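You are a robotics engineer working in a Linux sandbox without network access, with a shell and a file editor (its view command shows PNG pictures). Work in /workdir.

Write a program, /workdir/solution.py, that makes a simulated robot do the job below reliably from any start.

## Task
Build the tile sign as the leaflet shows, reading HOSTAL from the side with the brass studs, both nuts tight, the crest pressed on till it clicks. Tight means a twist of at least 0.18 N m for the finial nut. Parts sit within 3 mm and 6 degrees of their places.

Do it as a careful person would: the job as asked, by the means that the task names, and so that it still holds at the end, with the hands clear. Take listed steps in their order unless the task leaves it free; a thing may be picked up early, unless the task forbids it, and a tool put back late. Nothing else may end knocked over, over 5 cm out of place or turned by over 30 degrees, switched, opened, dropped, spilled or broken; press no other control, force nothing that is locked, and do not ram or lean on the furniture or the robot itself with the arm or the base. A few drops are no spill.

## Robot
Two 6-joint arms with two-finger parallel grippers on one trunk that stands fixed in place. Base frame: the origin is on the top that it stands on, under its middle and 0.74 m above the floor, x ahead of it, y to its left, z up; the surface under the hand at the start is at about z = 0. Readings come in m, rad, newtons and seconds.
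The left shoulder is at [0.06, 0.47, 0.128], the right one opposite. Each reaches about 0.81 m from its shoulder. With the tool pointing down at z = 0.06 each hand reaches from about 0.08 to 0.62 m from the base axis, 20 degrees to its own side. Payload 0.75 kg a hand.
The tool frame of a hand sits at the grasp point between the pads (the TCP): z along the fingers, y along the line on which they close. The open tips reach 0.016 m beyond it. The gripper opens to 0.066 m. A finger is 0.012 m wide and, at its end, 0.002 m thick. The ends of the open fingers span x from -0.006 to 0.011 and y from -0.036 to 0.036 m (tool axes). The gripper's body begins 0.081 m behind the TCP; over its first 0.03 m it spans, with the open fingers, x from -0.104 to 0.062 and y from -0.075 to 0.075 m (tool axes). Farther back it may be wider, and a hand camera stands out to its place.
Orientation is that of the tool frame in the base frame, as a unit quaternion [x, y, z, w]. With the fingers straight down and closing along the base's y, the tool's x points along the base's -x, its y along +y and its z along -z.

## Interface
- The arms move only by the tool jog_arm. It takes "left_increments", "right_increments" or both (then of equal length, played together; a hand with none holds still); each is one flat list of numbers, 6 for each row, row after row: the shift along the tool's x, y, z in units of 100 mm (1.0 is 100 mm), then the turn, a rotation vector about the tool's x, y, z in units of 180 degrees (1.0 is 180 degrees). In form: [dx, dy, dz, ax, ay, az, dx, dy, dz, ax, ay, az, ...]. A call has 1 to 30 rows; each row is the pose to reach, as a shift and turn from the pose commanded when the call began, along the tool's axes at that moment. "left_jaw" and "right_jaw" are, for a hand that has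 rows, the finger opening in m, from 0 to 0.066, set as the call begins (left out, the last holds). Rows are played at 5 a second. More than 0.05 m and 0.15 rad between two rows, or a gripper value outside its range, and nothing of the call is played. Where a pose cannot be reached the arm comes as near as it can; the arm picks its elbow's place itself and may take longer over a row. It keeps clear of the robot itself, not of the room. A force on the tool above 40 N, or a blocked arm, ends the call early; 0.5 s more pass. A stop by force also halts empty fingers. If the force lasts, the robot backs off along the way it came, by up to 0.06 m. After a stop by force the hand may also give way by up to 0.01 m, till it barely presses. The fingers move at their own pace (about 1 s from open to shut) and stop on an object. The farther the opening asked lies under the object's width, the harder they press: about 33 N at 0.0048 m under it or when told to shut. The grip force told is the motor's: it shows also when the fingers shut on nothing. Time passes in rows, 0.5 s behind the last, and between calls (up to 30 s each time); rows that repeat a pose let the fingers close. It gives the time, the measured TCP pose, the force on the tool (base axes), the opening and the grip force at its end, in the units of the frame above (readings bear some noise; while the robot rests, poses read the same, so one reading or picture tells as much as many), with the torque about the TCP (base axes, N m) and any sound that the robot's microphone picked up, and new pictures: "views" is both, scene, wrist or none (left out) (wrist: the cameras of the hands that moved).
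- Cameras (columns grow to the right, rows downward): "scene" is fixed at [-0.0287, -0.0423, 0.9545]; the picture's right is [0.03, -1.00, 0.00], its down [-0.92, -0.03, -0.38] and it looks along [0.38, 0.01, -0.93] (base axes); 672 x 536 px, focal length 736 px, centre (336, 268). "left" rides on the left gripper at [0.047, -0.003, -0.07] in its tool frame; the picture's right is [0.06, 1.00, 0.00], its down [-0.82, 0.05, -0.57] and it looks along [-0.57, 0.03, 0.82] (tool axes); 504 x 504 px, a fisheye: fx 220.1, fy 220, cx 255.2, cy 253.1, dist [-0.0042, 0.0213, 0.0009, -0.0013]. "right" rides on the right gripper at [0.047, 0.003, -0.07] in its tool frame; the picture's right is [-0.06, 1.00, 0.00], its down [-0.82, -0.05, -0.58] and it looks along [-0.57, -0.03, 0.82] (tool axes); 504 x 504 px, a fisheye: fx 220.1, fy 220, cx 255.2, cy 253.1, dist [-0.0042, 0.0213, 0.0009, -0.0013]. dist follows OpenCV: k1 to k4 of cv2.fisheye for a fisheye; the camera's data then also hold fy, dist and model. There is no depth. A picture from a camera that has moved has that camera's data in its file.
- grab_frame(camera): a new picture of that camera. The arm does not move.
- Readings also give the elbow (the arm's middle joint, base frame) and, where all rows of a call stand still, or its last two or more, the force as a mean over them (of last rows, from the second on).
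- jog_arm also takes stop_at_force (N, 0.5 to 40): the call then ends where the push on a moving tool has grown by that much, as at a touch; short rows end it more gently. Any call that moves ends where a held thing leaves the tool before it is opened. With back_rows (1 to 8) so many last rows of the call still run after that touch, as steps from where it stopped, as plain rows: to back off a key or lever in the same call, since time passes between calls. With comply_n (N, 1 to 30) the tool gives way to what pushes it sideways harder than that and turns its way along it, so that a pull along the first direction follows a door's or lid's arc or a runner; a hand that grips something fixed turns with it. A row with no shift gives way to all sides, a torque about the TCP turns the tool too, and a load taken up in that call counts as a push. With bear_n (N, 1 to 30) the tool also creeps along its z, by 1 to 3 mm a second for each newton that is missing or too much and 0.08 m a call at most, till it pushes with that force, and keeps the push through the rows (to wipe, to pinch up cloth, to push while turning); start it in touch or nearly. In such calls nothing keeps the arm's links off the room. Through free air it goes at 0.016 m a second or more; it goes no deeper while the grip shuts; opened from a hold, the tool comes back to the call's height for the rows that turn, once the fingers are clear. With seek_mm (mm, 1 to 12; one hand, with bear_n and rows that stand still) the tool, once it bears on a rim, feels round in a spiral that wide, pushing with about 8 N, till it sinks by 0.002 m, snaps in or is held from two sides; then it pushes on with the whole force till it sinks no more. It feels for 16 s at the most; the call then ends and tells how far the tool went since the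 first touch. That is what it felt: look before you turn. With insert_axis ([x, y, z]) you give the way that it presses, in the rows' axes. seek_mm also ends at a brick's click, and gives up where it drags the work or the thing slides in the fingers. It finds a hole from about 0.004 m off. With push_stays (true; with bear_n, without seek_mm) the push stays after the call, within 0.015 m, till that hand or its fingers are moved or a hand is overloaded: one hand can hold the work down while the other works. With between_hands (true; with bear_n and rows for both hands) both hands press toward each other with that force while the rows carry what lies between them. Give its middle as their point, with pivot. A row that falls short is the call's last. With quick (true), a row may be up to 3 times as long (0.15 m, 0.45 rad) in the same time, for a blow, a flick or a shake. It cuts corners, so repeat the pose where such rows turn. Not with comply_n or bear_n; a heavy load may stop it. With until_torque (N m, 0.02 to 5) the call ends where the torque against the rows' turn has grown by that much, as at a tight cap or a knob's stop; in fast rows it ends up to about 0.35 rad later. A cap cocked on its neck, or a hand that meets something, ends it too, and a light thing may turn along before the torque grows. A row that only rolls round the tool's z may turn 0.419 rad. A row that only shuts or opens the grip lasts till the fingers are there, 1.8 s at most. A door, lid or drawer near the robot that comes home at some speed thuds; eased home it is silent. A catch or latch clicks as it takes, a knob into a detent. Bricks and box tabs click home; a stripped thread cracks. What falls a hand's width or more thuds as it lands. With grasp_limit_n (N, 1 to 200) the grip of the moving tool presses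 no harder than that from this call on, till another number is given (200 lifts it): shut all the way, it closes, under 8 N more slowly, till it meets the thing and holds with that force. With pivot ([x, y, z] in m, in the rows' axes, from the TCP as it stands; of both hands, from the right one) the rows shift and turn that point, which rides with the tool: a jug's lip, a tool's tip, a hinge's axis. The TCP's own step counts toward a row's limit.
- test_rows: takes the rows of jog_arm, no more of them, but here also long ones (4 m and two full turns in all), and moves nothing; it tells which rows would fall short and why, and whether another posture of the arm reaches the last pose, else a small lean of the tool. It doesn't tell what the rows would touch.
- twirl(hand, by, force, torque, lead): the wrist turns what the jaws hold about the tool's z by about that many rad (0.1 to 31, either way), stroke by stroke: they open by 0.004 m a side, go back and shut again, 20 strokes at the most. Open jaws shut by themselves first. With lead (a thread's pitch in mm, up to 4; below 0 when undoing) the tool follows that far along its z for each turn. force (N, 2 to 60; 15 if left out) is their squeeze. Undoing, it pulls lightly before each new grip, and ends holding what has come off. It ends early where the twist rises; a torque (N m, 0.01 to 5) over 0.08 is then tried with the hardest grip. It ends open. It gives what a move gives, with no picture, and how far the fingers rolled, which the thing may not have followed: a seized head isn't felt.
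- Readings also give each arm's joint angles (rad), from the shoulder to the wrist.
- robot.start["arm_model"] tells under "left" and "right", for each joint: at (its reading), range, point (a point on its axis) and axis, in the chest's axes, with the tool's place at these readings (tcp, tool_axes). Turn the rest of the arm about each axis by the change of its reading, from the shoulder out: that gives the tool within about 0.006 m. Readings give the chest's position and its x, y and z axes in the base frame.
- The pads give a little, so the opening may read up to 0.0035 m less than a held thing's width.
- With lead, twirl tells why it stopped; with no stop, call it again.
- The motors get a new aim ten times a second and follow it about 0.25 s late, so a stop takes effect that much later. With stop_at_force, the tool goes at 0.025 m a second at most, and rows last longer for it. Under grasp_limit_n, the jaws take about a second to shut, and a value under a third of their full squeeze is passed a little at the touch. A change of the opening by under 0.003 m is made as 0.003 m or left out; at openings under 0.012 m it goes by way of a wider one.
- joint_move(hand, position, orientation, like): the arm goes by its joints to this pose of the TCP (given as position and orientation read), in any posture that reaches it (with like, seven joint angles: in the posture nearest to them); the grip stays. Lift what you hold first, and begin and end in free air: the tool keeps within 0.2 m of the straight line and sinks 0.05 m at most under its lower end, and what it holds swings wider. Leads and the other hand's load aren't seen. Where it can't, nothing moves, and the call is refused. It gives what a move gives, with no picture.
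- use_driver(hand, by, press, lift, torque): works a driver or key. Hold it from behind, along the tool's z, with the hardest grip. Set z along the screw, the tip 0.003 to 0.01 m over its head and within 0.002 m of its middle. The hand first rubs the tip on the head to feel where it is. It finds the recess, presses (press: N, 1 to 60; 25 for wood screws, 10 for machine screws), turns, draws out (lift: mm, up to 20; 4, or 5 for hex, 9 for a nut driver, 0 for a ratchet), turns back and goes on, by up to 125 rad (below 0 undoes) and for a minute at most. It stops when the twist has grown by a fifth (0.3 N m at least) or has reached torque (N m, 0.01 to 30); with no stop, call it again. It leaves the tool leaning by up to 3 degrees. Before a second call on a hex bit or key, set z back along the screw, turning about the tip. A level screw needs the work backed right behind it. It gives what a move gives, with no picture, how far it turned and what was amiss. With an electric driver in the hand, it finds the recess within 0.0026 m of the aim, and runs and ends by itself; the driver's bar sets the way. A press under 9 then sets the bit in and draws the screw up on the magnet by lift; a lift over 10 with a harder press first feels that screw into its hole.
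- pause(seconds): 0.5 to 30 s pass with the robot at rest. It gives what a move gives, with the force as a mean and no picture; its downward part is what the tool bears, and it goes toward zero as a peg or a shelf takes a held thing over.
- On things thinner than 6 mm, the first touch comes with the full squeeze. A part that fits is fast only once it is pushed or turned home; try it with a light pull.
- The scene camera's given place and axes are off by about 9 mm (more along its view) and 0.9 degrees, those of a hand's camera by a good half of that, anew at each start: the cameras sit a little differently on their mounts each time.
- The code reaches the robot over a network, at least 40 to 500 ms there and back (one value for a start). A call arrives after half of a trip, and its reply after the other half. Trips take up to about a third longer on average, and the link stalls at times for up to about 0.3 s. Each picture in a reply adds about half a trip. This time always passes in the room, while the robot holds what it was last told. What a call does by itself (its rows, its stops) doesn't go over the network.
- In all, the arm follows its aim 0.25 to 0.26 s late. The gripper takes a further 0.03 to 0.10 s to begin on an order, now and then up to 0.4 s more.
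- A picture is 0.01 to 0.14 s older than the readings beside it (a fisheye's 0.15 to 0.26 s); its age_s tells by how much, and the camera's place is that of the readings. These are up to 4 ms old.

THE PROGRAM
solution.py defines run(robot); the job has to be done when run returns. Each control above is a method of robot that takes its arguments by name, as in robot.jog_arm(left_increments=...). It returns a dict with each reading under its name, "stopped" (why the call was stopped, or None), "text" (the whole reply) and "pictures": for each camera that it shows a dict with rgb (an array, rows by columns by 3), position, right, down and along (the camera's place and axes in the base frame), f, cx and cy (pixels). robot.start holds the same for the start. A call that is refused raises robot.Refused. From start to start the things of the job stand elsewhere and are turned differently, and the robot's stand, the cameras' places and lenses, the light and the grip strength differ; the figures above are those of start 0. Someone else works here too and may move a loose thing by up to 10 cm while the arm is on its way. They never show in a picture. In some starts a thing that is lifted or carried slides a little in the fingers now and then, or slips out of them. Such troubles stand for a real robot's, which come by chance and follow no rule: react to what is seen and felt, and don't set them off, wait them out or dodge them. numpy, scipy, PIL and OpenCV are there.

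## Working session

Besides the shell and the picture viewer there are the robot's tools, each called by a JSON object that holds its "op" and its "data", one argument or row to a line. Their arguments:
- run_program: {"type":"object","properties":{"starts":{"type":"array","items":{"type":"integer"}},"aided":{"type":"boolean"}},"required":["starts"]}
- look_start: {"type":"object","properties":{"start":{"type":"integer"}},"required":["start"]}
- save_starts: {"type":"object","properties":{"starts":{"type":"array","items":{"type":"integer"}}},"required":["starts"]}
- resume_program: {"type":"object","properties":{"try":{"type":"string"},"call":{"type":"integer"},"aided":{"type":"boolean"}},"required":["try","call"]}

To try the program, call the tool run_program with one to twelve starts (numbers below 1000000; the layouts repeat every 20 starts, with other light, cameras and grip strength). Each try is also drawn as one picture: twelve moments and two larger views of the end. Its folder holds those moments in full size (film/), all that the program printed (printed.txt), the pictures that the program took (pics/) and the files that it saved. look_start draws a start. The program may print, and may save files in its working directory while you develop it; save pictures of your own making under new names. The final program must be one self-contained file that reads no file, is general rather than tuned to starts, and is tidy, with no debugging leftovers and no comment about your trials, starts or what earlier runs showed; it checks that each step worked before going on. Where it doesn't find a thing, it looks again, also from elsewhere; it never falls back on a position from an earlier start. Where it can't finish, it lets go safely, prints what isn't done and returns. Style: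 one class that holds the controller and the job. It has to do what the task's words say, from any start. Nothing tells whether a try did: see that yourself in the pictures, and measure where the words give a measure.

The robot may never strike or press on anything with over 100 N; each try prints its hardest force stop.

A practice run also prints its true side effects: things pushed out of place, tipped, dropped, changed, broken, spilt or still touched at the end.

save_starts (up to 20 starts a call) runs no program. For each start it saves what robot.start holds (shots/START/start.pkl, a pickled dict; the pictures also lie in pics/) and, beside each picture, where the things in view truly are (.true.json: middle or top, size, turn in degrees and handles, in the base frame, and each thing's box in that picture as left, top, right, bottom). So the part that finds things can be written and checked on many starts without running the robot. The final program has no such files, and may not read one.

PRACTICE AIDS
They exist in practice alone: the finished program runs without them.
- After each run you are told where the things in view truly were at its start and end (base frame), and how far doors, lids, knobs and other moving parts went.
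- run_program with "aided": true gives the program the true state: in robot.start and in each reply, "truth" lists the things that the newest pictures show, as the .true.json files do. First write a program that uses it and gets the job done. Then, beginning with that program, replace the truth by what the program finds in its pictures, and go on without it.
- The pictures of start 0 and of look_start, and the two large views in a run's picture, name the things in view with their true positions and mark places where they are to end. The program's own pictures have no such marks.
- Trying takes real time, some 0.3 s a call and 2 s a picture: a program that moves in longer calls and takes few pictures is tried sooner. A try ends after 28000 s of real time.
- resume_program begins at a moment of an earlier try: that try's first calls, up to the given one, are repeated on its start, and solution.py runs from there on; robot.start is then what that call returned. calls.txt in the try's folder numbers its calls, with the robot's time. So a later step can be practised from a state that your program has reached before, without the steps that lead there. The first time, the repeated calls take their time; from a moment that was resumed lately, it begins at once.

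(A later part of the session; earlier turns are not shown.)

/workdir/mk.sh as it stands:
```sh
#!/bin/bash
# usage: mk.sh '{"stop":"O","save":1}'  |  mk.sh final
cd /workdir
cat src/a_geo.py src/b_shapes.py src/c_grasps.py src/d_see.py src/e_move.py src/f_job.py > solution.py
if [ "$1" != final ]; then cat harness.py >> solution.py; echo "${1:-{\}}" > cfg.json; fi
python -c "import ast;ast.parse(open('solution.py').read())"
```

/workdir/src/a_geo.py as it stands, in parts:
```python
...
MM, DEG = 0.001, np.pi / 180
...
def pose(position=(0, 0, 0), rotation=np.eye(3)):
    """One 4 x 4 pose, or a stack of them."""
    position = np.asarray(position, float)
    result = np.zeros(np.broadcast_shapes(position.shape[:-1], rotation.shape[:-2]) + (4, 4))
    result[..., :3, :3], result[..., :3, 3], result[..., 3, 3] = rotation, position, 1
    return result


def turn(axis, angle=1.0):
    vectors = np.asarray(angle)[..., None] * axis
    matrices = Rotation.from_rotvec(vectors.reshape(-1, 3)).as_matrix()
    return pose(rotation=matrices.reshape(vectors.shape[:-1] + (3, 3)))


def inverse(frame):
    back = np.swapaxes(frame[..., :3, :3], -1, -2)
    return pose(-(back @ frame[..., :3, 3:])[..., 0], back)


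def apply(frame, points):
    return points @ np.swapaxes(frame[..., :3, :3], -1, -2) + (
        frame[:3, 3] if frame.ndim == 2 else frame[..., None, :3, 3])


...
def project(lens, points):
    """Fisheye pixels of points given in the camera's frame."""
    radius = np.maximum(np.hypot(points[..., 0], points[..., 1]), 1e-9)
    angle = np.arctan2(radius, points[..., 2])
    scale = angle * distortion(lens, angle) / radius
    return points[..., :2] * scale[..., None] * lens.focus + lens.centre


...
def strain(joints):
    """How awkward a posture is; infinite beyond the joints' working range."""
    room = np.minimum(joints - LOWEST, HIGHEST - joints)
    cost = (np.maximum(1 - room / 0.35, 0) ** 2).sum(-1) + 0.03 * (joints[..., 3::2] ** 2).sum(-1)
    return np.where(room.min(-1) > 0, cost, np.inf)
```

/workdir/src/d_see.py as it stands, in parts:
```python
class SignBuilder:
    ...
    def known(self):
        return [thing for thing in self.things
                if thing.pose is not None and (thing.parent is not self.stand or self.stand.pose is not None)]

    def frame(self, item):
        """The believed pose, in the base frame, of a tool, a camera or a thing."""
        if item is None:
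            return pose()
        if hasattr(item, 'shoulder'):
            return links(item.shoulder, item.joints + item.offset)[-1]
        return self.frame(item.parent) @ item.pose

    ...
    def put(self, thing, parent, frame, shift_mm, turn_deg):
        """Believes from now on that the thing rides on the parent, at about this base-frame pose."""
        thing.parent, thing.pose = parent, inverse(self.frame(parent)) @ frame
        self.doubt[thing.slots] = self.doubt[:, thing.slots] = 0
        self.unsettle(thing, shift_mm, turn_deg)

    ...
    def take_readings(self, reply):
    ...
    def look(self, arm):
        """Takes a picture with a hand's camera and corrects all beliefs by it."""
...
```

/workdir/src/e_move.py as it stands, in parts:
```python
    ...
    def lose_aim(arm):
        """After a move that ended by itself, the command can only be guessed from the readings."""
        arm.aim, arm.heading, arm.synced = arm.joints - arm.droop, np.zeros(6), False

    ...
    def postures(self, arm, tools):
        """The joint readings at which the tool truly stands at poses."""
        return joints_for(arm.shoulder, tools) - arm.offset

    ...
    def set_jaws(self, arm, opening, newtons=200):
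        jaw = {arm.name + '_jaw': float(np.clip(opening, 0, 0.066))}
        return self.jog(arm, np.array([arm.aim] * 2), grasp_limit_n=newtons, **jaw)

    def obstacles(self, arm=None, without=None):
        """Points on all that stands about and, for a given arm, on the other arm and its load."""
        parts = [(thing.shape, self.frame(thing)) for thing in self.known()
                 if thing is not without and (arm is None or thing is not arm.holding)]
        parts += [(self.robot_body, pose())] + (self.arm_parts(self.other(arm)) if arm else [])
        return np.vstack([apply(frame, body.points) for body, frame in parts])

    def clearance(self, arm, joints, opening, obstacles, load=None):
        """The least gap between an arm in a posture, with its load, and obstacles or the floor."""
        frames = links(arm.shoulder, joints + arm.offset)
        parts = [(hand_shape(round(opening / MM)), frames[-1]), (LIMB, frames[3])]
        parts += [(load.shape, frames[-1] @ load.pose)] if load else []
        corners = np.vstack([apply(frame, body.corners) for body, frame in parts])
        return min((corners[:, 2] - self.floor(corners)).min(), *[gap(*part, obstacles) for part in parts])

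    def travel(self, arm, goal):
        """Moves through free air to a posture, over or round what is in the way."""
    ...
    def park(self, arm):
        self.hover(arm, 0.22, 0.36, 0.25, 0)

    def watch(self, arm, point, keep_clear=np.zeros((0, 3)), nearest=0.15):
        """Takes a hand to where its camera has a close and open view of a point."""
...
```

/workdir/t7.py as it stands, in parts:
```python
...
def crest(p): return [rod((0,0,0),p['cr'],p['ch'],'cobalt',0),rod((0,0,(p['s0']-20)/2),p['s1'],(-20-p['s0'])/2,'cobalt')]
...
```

View /workdir/v/a.jpg

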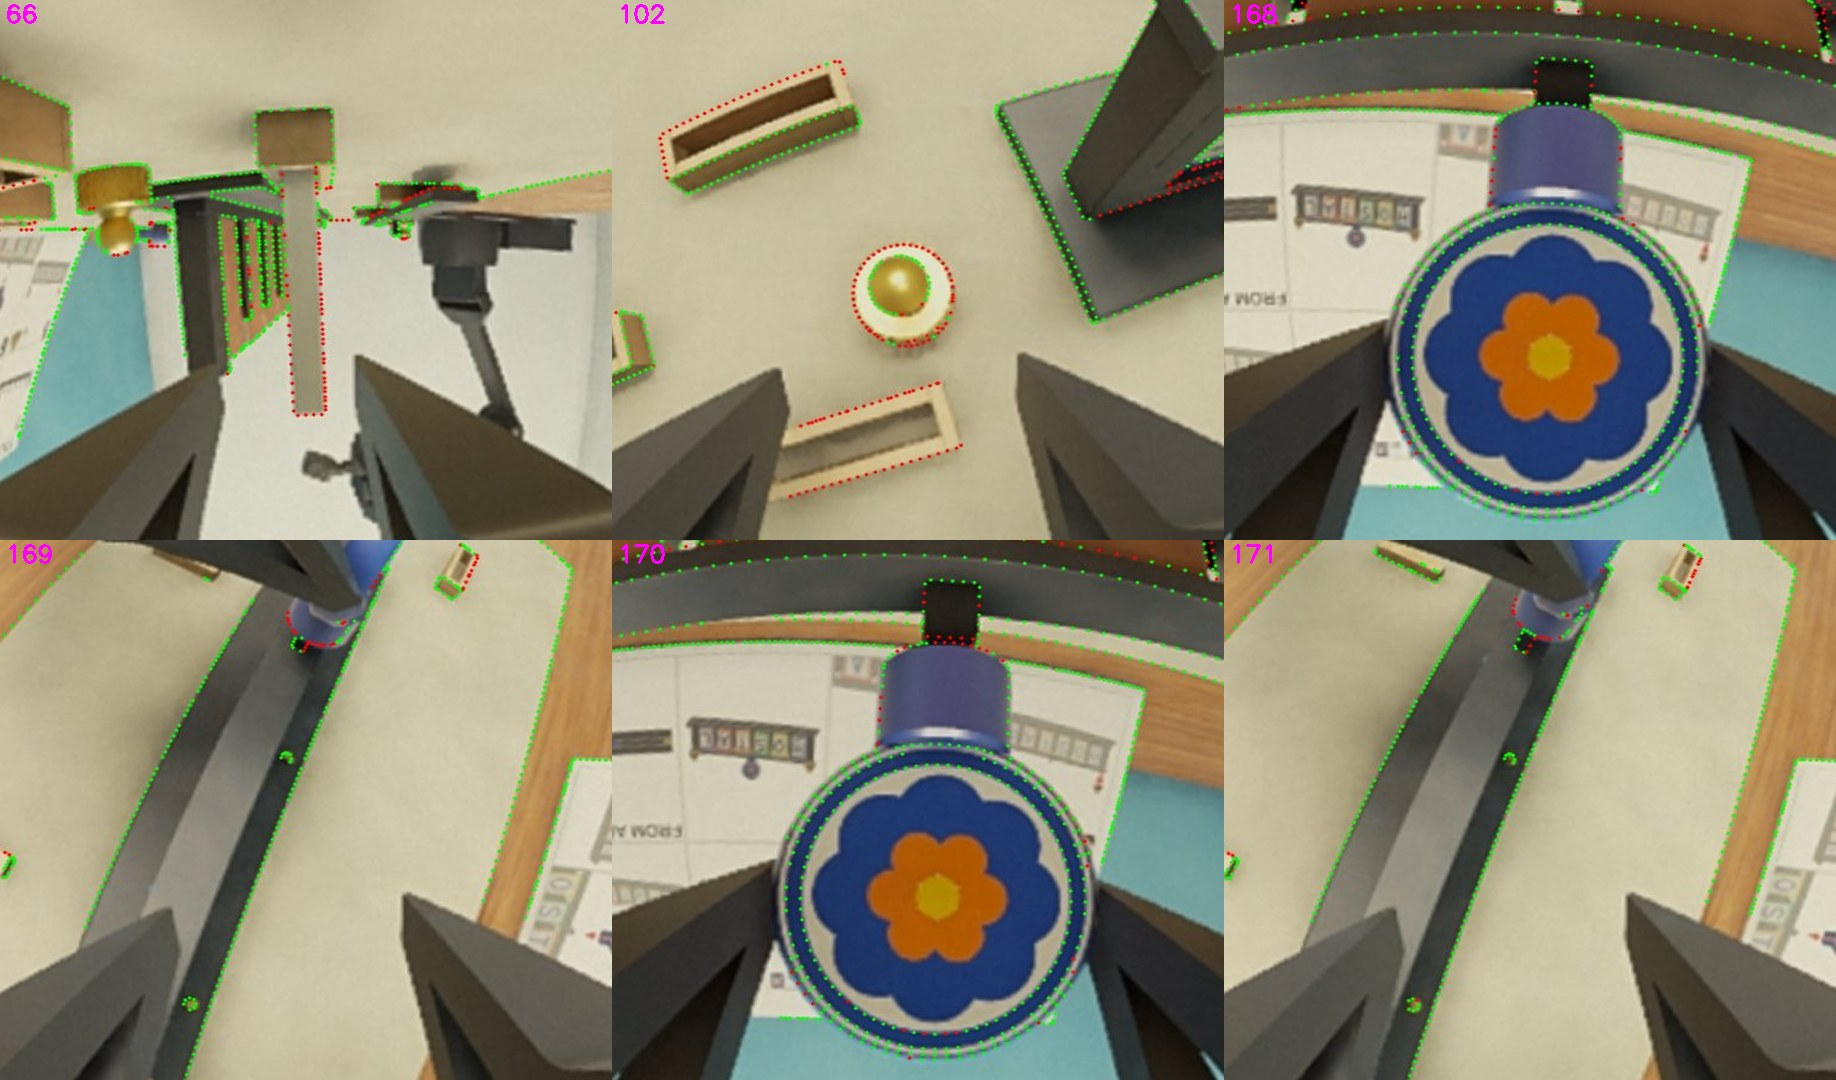

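```bash
cd /workdir; cat > p_cal.py <<'EOF'
b.passed.append('crest')
for arm in b.arms:
    arm.holding = None; arm.joints = None
b.take_readings(b.robot.start)
for arm in b.arms:
    b.lose_aim(arm); b.doubt[arm.slots, arm.slots] += 0.005 ** 2
b.put(b.crest, b.stand, b.frame(b.stand) @ b.crest.homes[0], 1, 1)
saved = []
for arm in b.arms:
    b.look(arm)
    for thing, n in ((b.crest, 7), (b.nuts[0], 2), (b.nuts[1], 2)):
        for k in range(n):
            b.park(arm)
            if b.watch(arm, apply(b.frame(thing), np.array([0, 0, -0.01 if thing is b.crest else 0.012])), nearest=0.12):
                v = b.look(arm); v.misfit = None
                saved.append(Record(image=v.image, free=v.free, robot=v.robot, lens=v.camera.lens, bloom=v.camera.bloom, cam=inverse(b.frame(b.stand)) @ b.frame(v.camera)))
    for tilt, y in ((80, 0.0), (65, 0.04), (60, -0.05)):
        b.park(arm)
        tool = b.frame(b.stand) @ pose((-0.07, y, 0.17)) @ turn(Y, np.pi - tilt * DEG)
        if np.isfinite(strain(b.postures(arm, tool))) and b.clearance(arm, b.postures(arm, tool), 0.066, b.obstacles(arm)) > 0.015:
            b.set_jaws(arm, 0.066); b.travel(arm, b.postures(arm, tool)); v = b.look(arm)
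            saved.append(Record(image=v.image, free=v.free, robot=v.robot, lens=v.camera.lens, bloom=v.camera.bloom, cam=inverse(b.frame(b.stand)) @ b.frame(v.camera)))
    b.park(arm)
pickle.dump((saved, {t.name: inverse(b.frame(b.stand)) @ b.frame(t) for t in b.known()}), open('cal.pkl', 'wb'))
EOF
./mk.sh '{"resume":"022_start0/ck_crest.pkl","probe":"p_cal.py"}'
```

```text
(no output)
```

{"op": "resume_program", "data": {
  "try": "022_start0",
  "call": 595
}}

```text
start 0: the program crashed; ended at 1066 s after 0 calls; force stops 0; side effects: none; picture: runs/023_start0/film.png
truly, at the start (base frame, m): sign stand middle [0.356, -0.013, 0.067], turned -90.0 degrees; blue letter tile middle [0.355, 0.327, 0.05], turned -90.0 degrees; yellow letter tile middle [0.407, -0.268, 0.05], turned -90.0 degrees; green letter tile middle [0.357, -0.353, 0.05], turned -90.0 degrees; orange letter tile middle [0.305, 0.242, 0.05], turned -90.0 degrees; red letter tile middle [0.405, 0.242, 0.05], turned -90.0 degrees; purple letter tile middle [0.307, -0.268, 0.05], turned -90.0 degrees; top bar middle [0.246, -0.014, 0.032], turned -90.0 degrees; finial nut middle [0.479, -0.019, 0.027], turned 121.0 degrees; finial nut middle [0.253, -0.342, 0.027], turned 8.0 degrees; flower crest middle [0.452, 0.073, 0.022], turned -149.0 degrees; beige work board middle [0.351, -0.013, 0.013], turned -90.0 degrees; tile sign leaflet middle [0.642, -0.049, 0.133], turned -88.0 degrees
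truly, at the end (base frame, m): sign stand middle [0.355, -0.013, 0.067], turned -90.0 degrees; blue letter tile middle [0.355, 0.127, 0.066], turned -90.0 degrees; yellow letter tile middle [0.355, 0.071, 0.066], turned -89.0 degrees; green letter tile middle [0.355, 0.015, 0.066], turned -91.0 degrees; orange letter tile middle [0.355, -0.041, 0.066], turned -90.0 degrees; red letter tile middle [0.355, -0.098, 0.066], turned -90.0 degrees; purple letter tile middle [0.355, -0.154, 0.066], turned -89.0 degrees; top bar middle [0.354, -0.014, 0.114], turned -90.0 degrees; finial nut middle [0.355, 0.164, 0.125], turned 100.0 degrees; finial nut middle [0.355, -0.19, 0.125], turned -18.0 degrees; flower crest middle [0.354, -0.014, 0.145], turned 93.0 degrees; beige work board middle [0.351, -0.013, 0.013], turned -90.0 degrees
Traceback (most recent call last):
  File "solution.py", line 1658, in run
    fresh = Dev(Counting(robot if 'arm_model' in robot.start else Record(start=state['start0'], Refused=None)))
  File "solution.py", line 479, in __init__
    self.arms = [self.new_arm(name) for name in ('left', 'right')]
                 ~~~~~~~~~~~~^^^^^^
  File "solution.py", line 512, in new_arm
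    model, picture = start['arm_model'][name], start['pictures'][name]
                                               ~~~~~~~~~~~~~~~~~^^^^^^
KeyError: 'left'
```

```bash
cd /workdir; grep -E 'look|Error|^end' runs/023_start0/log.txt | sed 's/  */ /g' | cut -c1-110 | tail -30; python - <<'EOF'
exec(''.join(open(f'src/{f}.py').read() for f in('a_geo','b_shapes','c_grasps'))+open('devlib.py').read())
V,P=pickle.load(open('runs/023_start0/cal.pkl','rb'))
ims=[]
for v in V:
    u=project(v.lens,apply(inverse(v.cam),np.array([0,0,.132]))); d=np.linalg.norm(v.cam[:3,3]-(0,0,.132))
    if d>0.2: continue
    r=0.05/d*230; s=150/r
    M=np.array([[s,0,150-s*u[0]],[0,s,150-s*u[1]]]); ims.append(cv2.warpAffine(v.image[:,:,::-1].clip(0,255).astype(np.uint8),M,(300,300),flags=cv2.INTER_CUBIC))
while len(ims)%6: ims.append(ims[0]*0)
cv2.imwrite('v/a.jpg',np.vstack([np.hstack(ims[i:i+6]) for i in range(0,len(ims),6)]))
EOF
```

```text
Traceback (most recent call last):
  File "<stdin>", line 2, in <module>
FileNotFoundError: [Errno 2] No such file or directory: 'runs/023_start0/cal.pkl'
```

View /workdir/v/a.jpg

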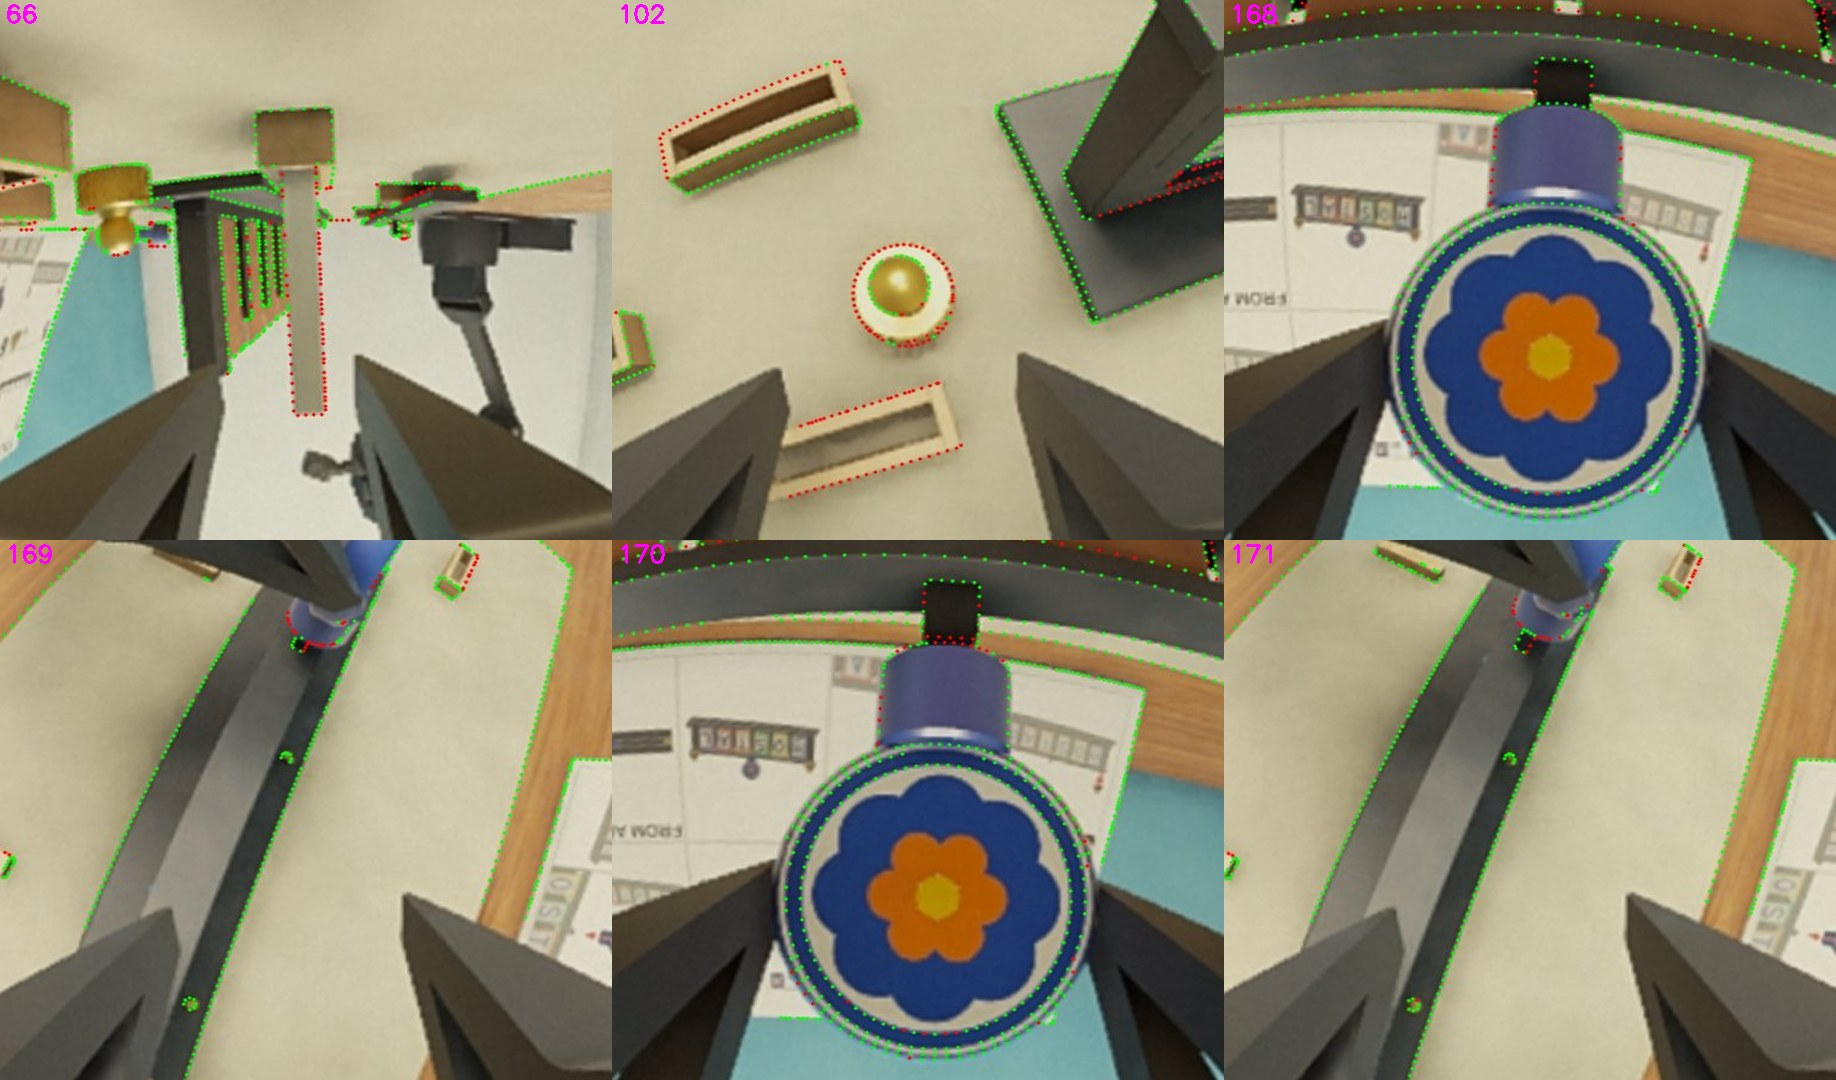

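```bash
cd /workdir; ls; wc -l src/*.py harness.py; cat mk.sh; cat harness.py
```

```text
ba.py
ba0.pkl
ba2.py
brief.sh
cams0.pkl
cams14.pkl
cfg.json
devlib.py
ed.py
eng.py
geo.py
harness.py
log.txt
mk.sh
p_cal.py
p_crest1.py
p_crest2.py
p_nut1.py
p_nut2.py
p_nut3.py
paints.pkl
pics
probe1.py
runs
shapes.py
sheet.py
shots
show.sh
solution.py
src
src_v1
start0
t1.py
t10.py
t11.py
t12.py
t13.py
t14.py
t15.py
t16.py
t17.py
t18.py
t19.py
t2.py
t3.py
t4.py
t5.py
t6.py
t7.py
t8.py
t9.py
v
zoom.py
  150 src/a_geo.py
  266 src/b_shapes.py
   52 src/c_grasps.py
  479 src/d_see.py
  252 src/e_move.py
  361 src/f_job.py
  107 harness.py
 1667 total
#!/bin/bash
# usage: mk.sh '{"stop":"O","save":1}'  |  mk.sh final
cd /workdir
cat src/a_geo.py src/b_shapes.py src/c_grasps.py src/d_see.py src/e_move.py src/f_job.py > solution.py
if [ "$1" != final ]; then cat harness.py >> solution.py; echo "${1:-{\}}" > cfg.json; fi
python -c "import ast;ast.parse(open('solution.py').read())"


# ======================================================================== development harness
import pickle, sys, time, json, glob, os, traceback
exec(open('/workdir/devlib.py').read())
np.set_printoptions(suppress=True, precision=1, linewidth=200)
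CFG = json.load(open('/workdir/cfg.json'))
_log = open('log.txt', 'w')
def log(*w): print(*w, file=_log, flush=True)

def print(*w, **k):
    import builtins
    if 'file' not in k: builtins.print('!!', *w, file=_log, flush=True)
    builtins.print(*w, **k)
cv2.setNumThreads(1)
import ctypes
    for _f in ('scipy_openblas_set_num_threads64_', 'scipy_openblas_set_num_threads', 'openblas_set_num_threads64_', 'openblas_set_num_threads'):
        try: getattr(ctypes.CDLL(_l), _f)(1)
        except AttributeError: pass

class Counting:
    def __init__(self, robot, n=0):
        self._r, self.n, self.start, self.Refused, self.clock = robot, n, robot.start, robot.Refused, 0
    def __getattr__(self, name):
        def call(**kw):
            self.n += 1
            try: r = getattr(self._r, name)(**kw)
            except self.Refused as e:
                log('   REFUSED', name, e); raise
            self.clock = r.get('clock', self.clock); self.last = r
            keys = {k: v for k, v in r.items() if not k.startswith(('left_', 'right_', 'chest', 'pictures', 'text', 'clock', 'taken', 'truth', 'left joints', 'right joints', 'stopped ')) and v}
            if keys: log(f'   #{self.n} **', name, keys)
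            return r
        return call

class Dev(SignBuilder):
    shots = 0
    def note(self, *w): log('      find', *w)
    def judge(self, E):
        if self.E is None: self.E = E
        SignBuilder.judge(E)
        if len(E.owners) == 1 and E.owners[0] is not self.board: log(f'      refit {E.owners[0].support:.2f}/{E.owners[0].samples}')
    def rel(self, thing):
        if self.stand.pose is None or thing.pose is None: return ''
        d = difference(inverse(self.frame(self.stand)) @ self.frame(thing), pose())
        return f'{thing.name}@{d[:3] / MM}{d[3:] / DEG}'
    def look(self, arm):
        self.E = None
        view = super().look(arm); self.shots += 1
        held = [a.holding for a in self.arms if a.holding]
        log(f'   #{self.robot.n} look{self.shots} {arm.name[0]}', ' '.join(f'{t.name[:5]}:{t.support*100:.0f}/{t.samples}' for t in self.known() if t.samples > 15 and t is not self.leaflet and (t.support < .6 or t in held or t is self.stand or t is getattr(self, 'focus', None))), *map(self.rel, held or [t for t in [getattr(self, 'focus', None)] if t and t.parent is self.stand]))
        os.makedirs('looks', exist_ok=True)
        if self.E is not None: cv2.imwrite(f'looks/{self.shots:03d}.jpg', draw(view, self.E)[:760], [1, 85])
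        self.E = None
        return view
    def reach(self, arm, tool, *a, **k):
        before = self.frame(arm); reply = super().reach(arm, tool, *a, **k)
        d = difference(self.frame(arm), tool); p = np.array([0, 0, .06, 1])
        if not self.quiet: log(f'   #{self.robot.n} reach {arm.name[0]} by{(tool - before)[:3, 3] / MM} err{d[:3] / MM}{d[3:] / DEG} F{np.array(reply[arm.name + "_wrist_force"])}')
        return reply
    quiet = False
    def creep(self, arm, tool, points, *a, **k):
        self.quiet = True
        try: reply = super().creep(arm, tool, points, *a, **k)
        finally: self.quiet = False
        log(f'   #{self.robot.n} creep {arm.name[0]} to{self.miss(arm, tool, points).ravel() / MM} {difference(self.frame(arm), tool)[3:] / DEG} F{np.array(reply[arm.name + "_wrist_force"])}')
        return reply
    def travel(self, arm, goal):
        reply = super().travel(arm, goal)
        log(f'   #{self.robot.n} travel {arm.name[0]} to{self.frame(arm)[:3, 3] / MM} q{np.round(goal / DEG)} droop{arm.droop * 1000}')
        return reply
    def roll(self, arm, angle, **k):
        reply = super().roll(arm, angle, **k)
        log(f'   #{self.robot.n} roll {arm.name[0]} {angle:.2f} -> {arm.joints[5]:.3f} T{reply[arm.name + "_wrist_torque"][2]}')
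        return reply
    def set_jaws(self, arm, opening, *a):
        reply = super().set_jaws(arm, opening, *a)
        log(f'   #{self.robot.n} jaws {arm.name[0]} {opening / MM:.1f} -> {arm.opening / MM:.1f} {reply[arm.name + "_grip_force"]}N')
        return reply
    def plan(self, thing, *a):
        P = super().plan(thing, *a); self.focus = thing
        log('  plan', thing.name, ' '.join(f"{h.arm.name[0]}:{h.kind}:{np.degrees(np.arccos(np.clip(-(h.frame@h.grasp.pose)[2,2],-1,1))):.0f}" for h in P))
        return P
    def stage(self, name, step):
        if name in self.passed: return
        state = {k: v for k, v in vars(self).items() if k not in ('robot', 'E')}; state['views'] = []
        if CFG.get('save') and name != 'survey': pickle.dump((self.robot.n, state), open(f'ck_{name.replace(" ", "_")}.pkl', 'wb'))
        if name == CFG.get('stop'): raise KeyboardInterrupt
        log(f'== {name} at call {self.robot.n} clock {self.robot.clock} real {time.time() - self.t0:.0f}')
        result = step(); self.passed.append(name)
        return result

def run(robot):
    if CFG.get('resume'):
        n, state = pickle.load(open('/workdir/runs/' + CFG['resume'], 'rb'))
        b = Dev.__new__(Dev); vars(b).update(state); b.robot = Counting(robot, n)
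        fresh = Dev(Counting(robot if 'arm_model' in robot.start else Record(start=state['start0'], Refused=None)))
        for t, f in zip(b.things, fresh.things): t.grasps, t.shape, t.rests = f.grasps, f.shape, f.rests
    else:
        b = Dev(Counting(robot)); b.passed = []; b.start0 = robot.start
    b.t0 = time.time()
    try: exec(open('/workdir/' + CFG['probe']).read(), {**globals(), 'b': b}) if CFG.get('probe') else b.build()
    except KeyboardInterrupt: pass
    except Exception: log(traceback.format_exc()); print(traceback.format_exc()[-300:])
    log('end', *[b.rel(t) for t in b.things[3:]])
    print('calls', b.robot.n, 'looks', b.shots, 'real', round(time.time() - b.t0))
```

```bash
cd /workdir; cat src/f_job.py
```

```text
    # ------------------------------------------------------------------------------- surveying

    def tour(self, attempt):
        """Takes fresh pictures of the table with the free hands, on later attempts from other places."""
        self.views = []
        for arm in self.arms:
            self.park(arm)
            self.look(arm)
        for arm in [arm for arm in self.arms if not arm.holding]:
            for x, y, z, tilt in TOUR:
                if not attempt:
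                    self.hover(arm, x, y, z, tilt)
                elif not self.watch(arm, self.random.uniform((x - 0.08, y - 0.12, 0), (x + 0.15, y + 0.2, 0))
                                    * (1, arm.side, 0) + 0.03 * Z, nearest=0.24):
                    continue
                self.look(arm)
            self.park(arm)

    def find_board(self):
        for attempt in range(4):
            self.board.pose, self.views = None, []
            for arm in self.arms:
                self.hover(arm, 0.22 + 0.03 * attempt, 0.33 - 0.04 * attempt, 0.24, 0)
                self.look(arm)
            self.place_board()
            supports = []
            for arm in self.arms:
                self.look(arm)
                supports.append(self.board.support)
            if min(supports) > 0.45:
                return
        raise RuntimeError('the board was not found')

    def survey(self, needed):
        """Looks for all things whose places are not known, until the needed ones are found."""
        for attempt in range(4):
            if any(thing.pose is None for thing in needed):
                self.tour(attempt)
                for thing in self.things:
                    if thing.pose is None:
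                        self.find(thing, self.views)
        for thing in needed:
            if thing.pose is None:
                raise RuntimeError(f'the {thing.name} was not found')

    # ------------------------------------------------------------------------------- handling

    def settle(self, arm, tool, tolerance):
        """Goes to a pose and corrects until the fingertips are within a tolerance of their place."""
        for _ in range(5):
            self.reach(arm, tool)
            if np.linalg.norm(self.miss(arm, tool, 0.012 * Z)) < tolerance:
                break

    def take(self, arm, thing, grasp):
        """Closes a hand on a thing, wherever it stands or is held."""
        def backed(distance):
            return self.frame(thing) @ grasp.pose @ pose(-distance * Z)

        self.set_jaws(arm, grasp.width + 0.018)
        self.travel(arm, self.postures(arm, backed(0.055)))
        for distance in (0.028, 0.006):
            self.look(arm)
            if thing.parent is self.board:
                self.expect(thing, 0.36)
            self.settle(arm, backed(distance), 3.5 * MM)
        self.settle(arm, backed(0), 1.5 * MM)
        self.grip(arm, thing, grasp)
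        believed = inverse(self.frame(arm)) @ self.frame(thing)
        slide = difference(believed, inverse(grasp.pose)) * (1, 0, 1, 0, 1, 0)
        self.put(thing, arm, self.frame(arm) @ nudge(inverse(grasp.pose), slide), (1.5, 1, 1.5), (1, 2, 1))
        arm.holding, arm.grasp = thing, grasp

    def grip(self, arm, thing, grasp, newtons=200):
        """Shuts the fingers, and checks by their opening that the thing is between them."""
        self.set_jaws(arm, 0, newtons)
        if not -4.5 * MM < arm.opening - grasp.width < 2.5 * MM:
            if thing.parent is not self.other(arm):
                thing.pose = None
            raise RuntimeError(f'the fingers missed the {thing.name}')

    def let_go(self, arm):
        """Opens a hand and draws it back along its fingers."""
        arm.holding = None
        self.set_jaws(arm, arm.opening + 0.018)
        self.reach(arm, self.frame(arm) @ pose(-0.055 * Z), 0.015, touching=True)

    def carry(self, arm, frame):
        """Takes the held thing to a pose in free air, and sees how it now sits in the fingers."""
        thing = arm.holding
        self.travel(arm, self.postures(arm, frame @ inverse(thing.pose)))
        self.unsettle(thing, (2, 0.3, 2), (0.3, 3, 0.3))
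        self.look(arm)

    def observe(self, arm, point, tools):
        """Has the other hand look at a point, keeping out of this hand's way to some tool poses."""
        helper = self.other(arm)
        if self.watch(helper, point, np.vstack([apply(tool, hand_shape(66).points) for tool in tools])):
            self.look(helper)

    def hand_over(self, giver, hold):
        thing = giver.holding
        self.carry(giver, hold.frame)
        self.take(hold.arm, thing, hold.grasp)
        self.let_go(giver)
        self.park(giver)

    def set_down(self, arm, frame):
        thing = arm.holding
        self.carry(arm, pose(0.04 * Z) @ frame)
        for height in (0.012, 0.004):
            self.settle(arm, pose(height * Z) @ frame @ inverse(thing.pose), 3 * MM)
        self.reach(arm, pose(-2 * MM * Z) @ frame @ inverse(thing.pose), 0.003, touching=True)
        self.put(thing, self.board, frame, 0, 0)
        self.loosen(thing, 4)
        self.let_go(arm)
        self.look(arm)

    def fetch(self, thing):
        """Gets a part into a hand in a grasp that can fit it; gives the arm and the chosen home."""
        for _ in range(9):
            first, second, *rest = self.plan(thing)
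            arm = first.arm
            self.park(self.other(arm))
            if arm.holding is None:
                self.take(arm, thing, first.grasp)
                self.reach(arm, pose(0.04 * Z) @ self.frame(arm), touching=True)
            elif second.kind == 'air':
                self.hand_over(arm, rest[0])
            elif second.kind == 'board':
                self.set_down(arm, second.frame)
            else:
                return arm, inverse(self.frame(self.stand)) @ second.frame
        raise RuntimeError(f'the {thing.name} could not be brought into a fitting grasp')

    # -------------------------------------------------------------------------------- fitting

    def above(self, arm, home, height_mm):
        """The tool pose that holds the part at a height above its home."""
        return self.frame(self.stand) @ pose(height_mm * MM * Z) @ home @ inverse(arm.holding.pose)

    def bring(self, arm, home, height_mm, sights):
        """Carries the part over its home, and has the other hand look at points of it, given in millimetres."""
        self.carry(arm, self.above(arm, home, height_mm) @ arm.holding.pose)
        self.expect(self.stand, 0.25)
        self.settle(arm, self.above(arm, home, height_mm - 4), 5 * MM)
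        points = apply(self.frame(self.stand) @ home, np.array(sights) * MM)
        for point in sorted(points, key=lambda point: -arm.side * point[1]):
            self.observe(arm, point, [self.above(arm, home, height) for height in (0, height_mm / 2)])

    def look_both(self):
        for arm in self.arms:
            self.look(arm)

    def enter(self, arm, home, keys, gate, depth):
        """Lines up the part's key points over an opening, and eases them in; all is in millimetres.

        The opening takes hold of the part `gate` above its home. A part that stays
        there has met the rim, and is lifted and lined up again.
        """
        part = arm.holding
        for attempt in range(6):
            aside = pose(np.r_[self.random.normal(size=2), 0] * 0.2 * MM * attempt)

            def aim(height):
                return self.above(arm, aside @ home, gate + height), apply(part.pose, np.array(keys) * MM)

            self.settle(arm, aim(13)[0], 4 * MM)
            self.reach(arm, aim(9)[0])
            self.creep(arm, *aim(6))
            self.look_both()
            for height in (4, 2, -3, -depth):
                self.creep(arm, *aim(height), touching=height < 0)
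            for last in (False, True):
                self.unsettle(part, (0.5, 0.2, 0.5), (0.2, 1, 0.2))
                self.look_both()
                height = self.miss(arm, *aim(0))[:, 2].max()
                if height < -0.45 * depth * MM:
                    return
                if last or height > -1.2 * MM:
                    break
                self.creep(arm, *aim(-depth - 2), touching=True)
        raise RuntimeError(f'the {part.name} would not go in')

    def leave(self, arm, home):
        """Lets go of a part that has been brought home."""
        self.put(arm.holding, self.stand, self.frame(self.stand) @ home, (1, 1, 3), 1)
        arm.holding.fitted = True
        self.let_go(arm)

    def insert_tile(self, tile):
        arm, home = self.fetch(tile)
        self.bring(arm, home, 95, [(0, 0, 70)])
        for top in [END_TOP] * (tile.name in WORD[::5]) + [POST_TOP]:
            self.enter(arm, home, ((0, -25, 0), (0, 25, 0)), top - RAIL_TOP, 9)
        for height in (32, 15, -1):
            self.reach(arm, self.above(arm, home, height), 0.005, touching=True)
        self.leave(arm, home)

    def place_bar(self, bar):
        arm, home = self.fetch(bar)
        holes = np.array([(0, -STUD_OUT, 0), (0, STUD_OUT, 0)])
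        self.bring(arm, home, 38, holes + 20 * Z)
        self.enter(arm, home, holes, STUD_TOP - END_TOP, 9)
        self.reach(arm, self.above(arm, home, -2), 0.003, touching=True)
        self.leave(arm, home)

    def screw_nut(self, nut):
        """Sets a nut on its stud, runs it down with a light grip, and tightens it with a firm one."""
        if nut.parent is self.stand:
            hold = self.plan(nut)[0]
            arm = hold.arm
            self.park(self.other(arm))
            self.take(arm, nut, hold.grasp)
        else:
            arm, home = self.fetch(nut)
            self.bring(arm, home, 35, [(0, 0, 15)])
            self.enter(arm, home, ((0, 0, 0),), STUD_TOP - END_TOP - BAR_THICK, 5.5)
            self.park(self.other(arm))
        lift = (inverse(self.frame(self.stand) @ nut.homes[0]) @ self.frame(nut))[2, 3]
        self.put(nut, self.stand, self.frame(self.stand) @ pose(lift * Z) @ nut.homes[0], 0.3, 0.3)
        arm.holding = None
        for _ in range(16):
            snug = self.roll(arm, STROKE, until_torque=0.12)['stopped']
            self.regrip(arm, nut, 200 if snug else 18)
            if snug and self.tighten(arm):
                nut.fitted = True
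                return self.let_go(arm)
        raise RuntimeError(f'the {nut.name} did not come tight')

    def regrip(self, arm, nut, newtons):
        """Opens, turns back by a stroke, and takes the nut anew on its axis."""
        self.set_jaws(arm, arm.grasp.width + 0.012)
        self.roll(arm, -STROKE)
        self.unsettle(nut, (0, 0, 1.2), 0)
        self.look(arm)
        tool = self.frame(nut) @ arm.grasp.pose
        self.reach(arm, tool_pose(tool[:3, 3], tool[:3, 2], self.frame(arm)[:3, 1]), touching=True)
        self.grip(arm, nut, arm.grasp, newtons)

    def tighten(self, arm):
        """Turns on in small steps; tells whether the twist came to the wanted one."""
        twists = [0]
        while len(twists) < 18 and min(twists[-2:]) < TIGHT:
            twists.append(self.roll(arm, arm.aim[5] + 0.04)[arm.name + '_wrist_torque'][2])
        self.roll(arm, arm.joints[5])
        return np.sort(twists)[-3:].mean() > 0.8 * TIGHT

    def press_crest(self, crest):
        arm, home = self.fetch(crest)
        keys = np.array(((0, -10, -STEM_END), (0, 10, -STEM_END)))
        self.bring(arm, home, 35, [(0, 0, -25)])
        self.enter(arm, home, keys, TENON_TOP - BAR_THICK, 7)
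        self.sounds = []
        for height in (2, 0):
            self.creep(arm, self.above(arm, home, height), apply(crest.pose, keys * MM), touching=True)
        rest, point = arm.aim, self.frame(crest)[:3, 3]
        levers = np.array([np.cross(point - frame[:3, 3], -Z) @ frame[:3, :3] @ axis
                           for (axis, _), frame in zip(CHAIN, links(arm.shoulder, arm.joints + arm.offset))])
        for newtons in range(8, 40, 5):
            stopped = self.jog(arm, np.array([rest + newtons * levers / STIFFNESS] * 3))['stopped']
            clicked = any(word in sound for sound in self.sounds for word in ('snap', 'click'))
            if clicked or stopped:
                break
        self.jog(arm, np.linspace(arm.aim, arm.joints - arm.droop, 5)[1:])
        if not clicked:
            raise RuntimeError('the crest did not click')
        self.leave(arm, home)

    def inspect(self, part):
        """Checks in pictures that a fitted part sits in its place."""
        point = apply(self.frame(part), part.shape.corners.max(0) * (0, 0, 0.8))
        for attempt in range(4):
            arm = self.arms[attempt % 2]
            if attempt < 2 or self.watch(arm, point):
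                self.look(arm)
                error = min(np.abs(apply(part.pose, part.shape.corners) - apply(home, part.shape.corners))[:, 2].max()
                            for home in part.homes)
                if part.samples >= 25 and part.support > 0.5 and error < 3 * MM:
                    return
        part.pose, part.fitted = None, False
        raise RuntimeError(f'the {part.name} does not sit in its place')

    # -------------------------------------------------------------------------------- the job

    def withdraw(self):
        """After a mishap, gets the hands out of whatever they are near, free hands first."""
        for arm in sorted(self.arms, key=lambda arm: arm.holding is not None):
            with contextlib.suppress(RuntimeError):
                self.synchronise(arm)
                if arm.holding and arm.holding.parent is arm:
                    self.set_jaws(arm, 0)
                    if self.frame(arm.holding)[2, 3] < 0.15:
                        self.reach(arm, pose(arm.holding.rise * Z) @ self.frame(arm), touching=True)
                elif arm.holding or self.frame(arm)[2, 3] < 0.16 or (
                        self.clearance(arm, arm.joints, arm.opening, self.obstacles(arm)) < 0.02):
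                    self.let_go(arm)
        for arm in self.arms:
            if not arm.holding:
                self.set_jaws(arm, 0.066)

    def install(self, part, fit):
        """Fits a part and checks it; after a mishap, finds it again and tries anew."""
        for attempt in range(7):
            try:
                if attempt:
                    self.withdraw()
                self.survey([self.stand, part])
                if not part.fitted:
                    fit(part)
                return self.inspect(part)
            except (RuntimeError, self.robot.Refused) as mishap:
                print(f'{part.name}: {mishap}')
        raise RuntimeError(f'the {part.name} could not be fitted')

    def assign_studs(self):
        """Gives each nut the stud that lies more on its side."""
        self.survey(self.nuts)
        seats = pose(np.array([(0, end * STUD_OUT, END_TOP + BAR_THICK) for end in (-1, 1)]) * MM)
        for nut, seat in zip(sorted(self.nuts, key=lambda nut: self.frame(nut)[1, 3]),
                             sorted(seats, key=lambda seat: (self.frame(self.stand) @ seat)[1, 3])):
            nut.homes = seat @ turn(Z, np.arange(12) * 30 * DEG)

    def put_away(self, arm):
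        """Lays what a hand still holds on a free place of the board."""
        thing = arm.holding
        frames = self.resting(thing, self.free_spots(thing, 70) @ pose(rotation=self.frame(thing)[:3, :3]))
        obstacles = self.obstacles(arm)
        for frame in sorted(frames, key=lambda frame: strain(self.postures(arm, frame @ inverse(thing.pose)))):
            if self.fits(arm, frame @ inverse(thing.pose), arm.grasp.width, 0.04, obstacles):
                return self.set_down(arm, frame)

    def build(self):
        """Does the leaflet's steps in their order, and leaves the hands clear."""
        try:
            self.stage('survey', lambda: (self.find_board(), self.survey([self.stand])))
            for tile in self.tiles:
                self.stage(tile.name, lambda: self.install(tile, self.insert_tile))
            self.stage('bar', lambda: self.install(self.bar, self.place_bar))
            self.stage('studs', self.assign_studs)
            for nut in self.nuts:
                self.stage(nut.name, lambda: self.install(nut, self.screw_nut))
            self.stage('crest', lambda: self.install(self.crest, self.press_crest))
            print('The sign is built.')
        except (RuntimeError, self.robot.Refused) as mishap:
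            left = [part.name for part in (*self.tiles, self.bar, *self.nuts, self.crest) if not part.fitted]
            print(f'Stopped, as {mishap}. Not fitted: {", ".join(left)}.')
            with contextlib.suppress(RuntimeError, self.robot.Refused):
                self.withdraw()
        for arm in self.arms:
            with contextlib.suppress(RuntimeError, self.robot.Refused):
                if arm.holding:
                    self.put_away(arm)
                self.park(arm)

    def stage(self, name, step):
        step()


def run(robot):
    SignBuilder(robot).build()
```

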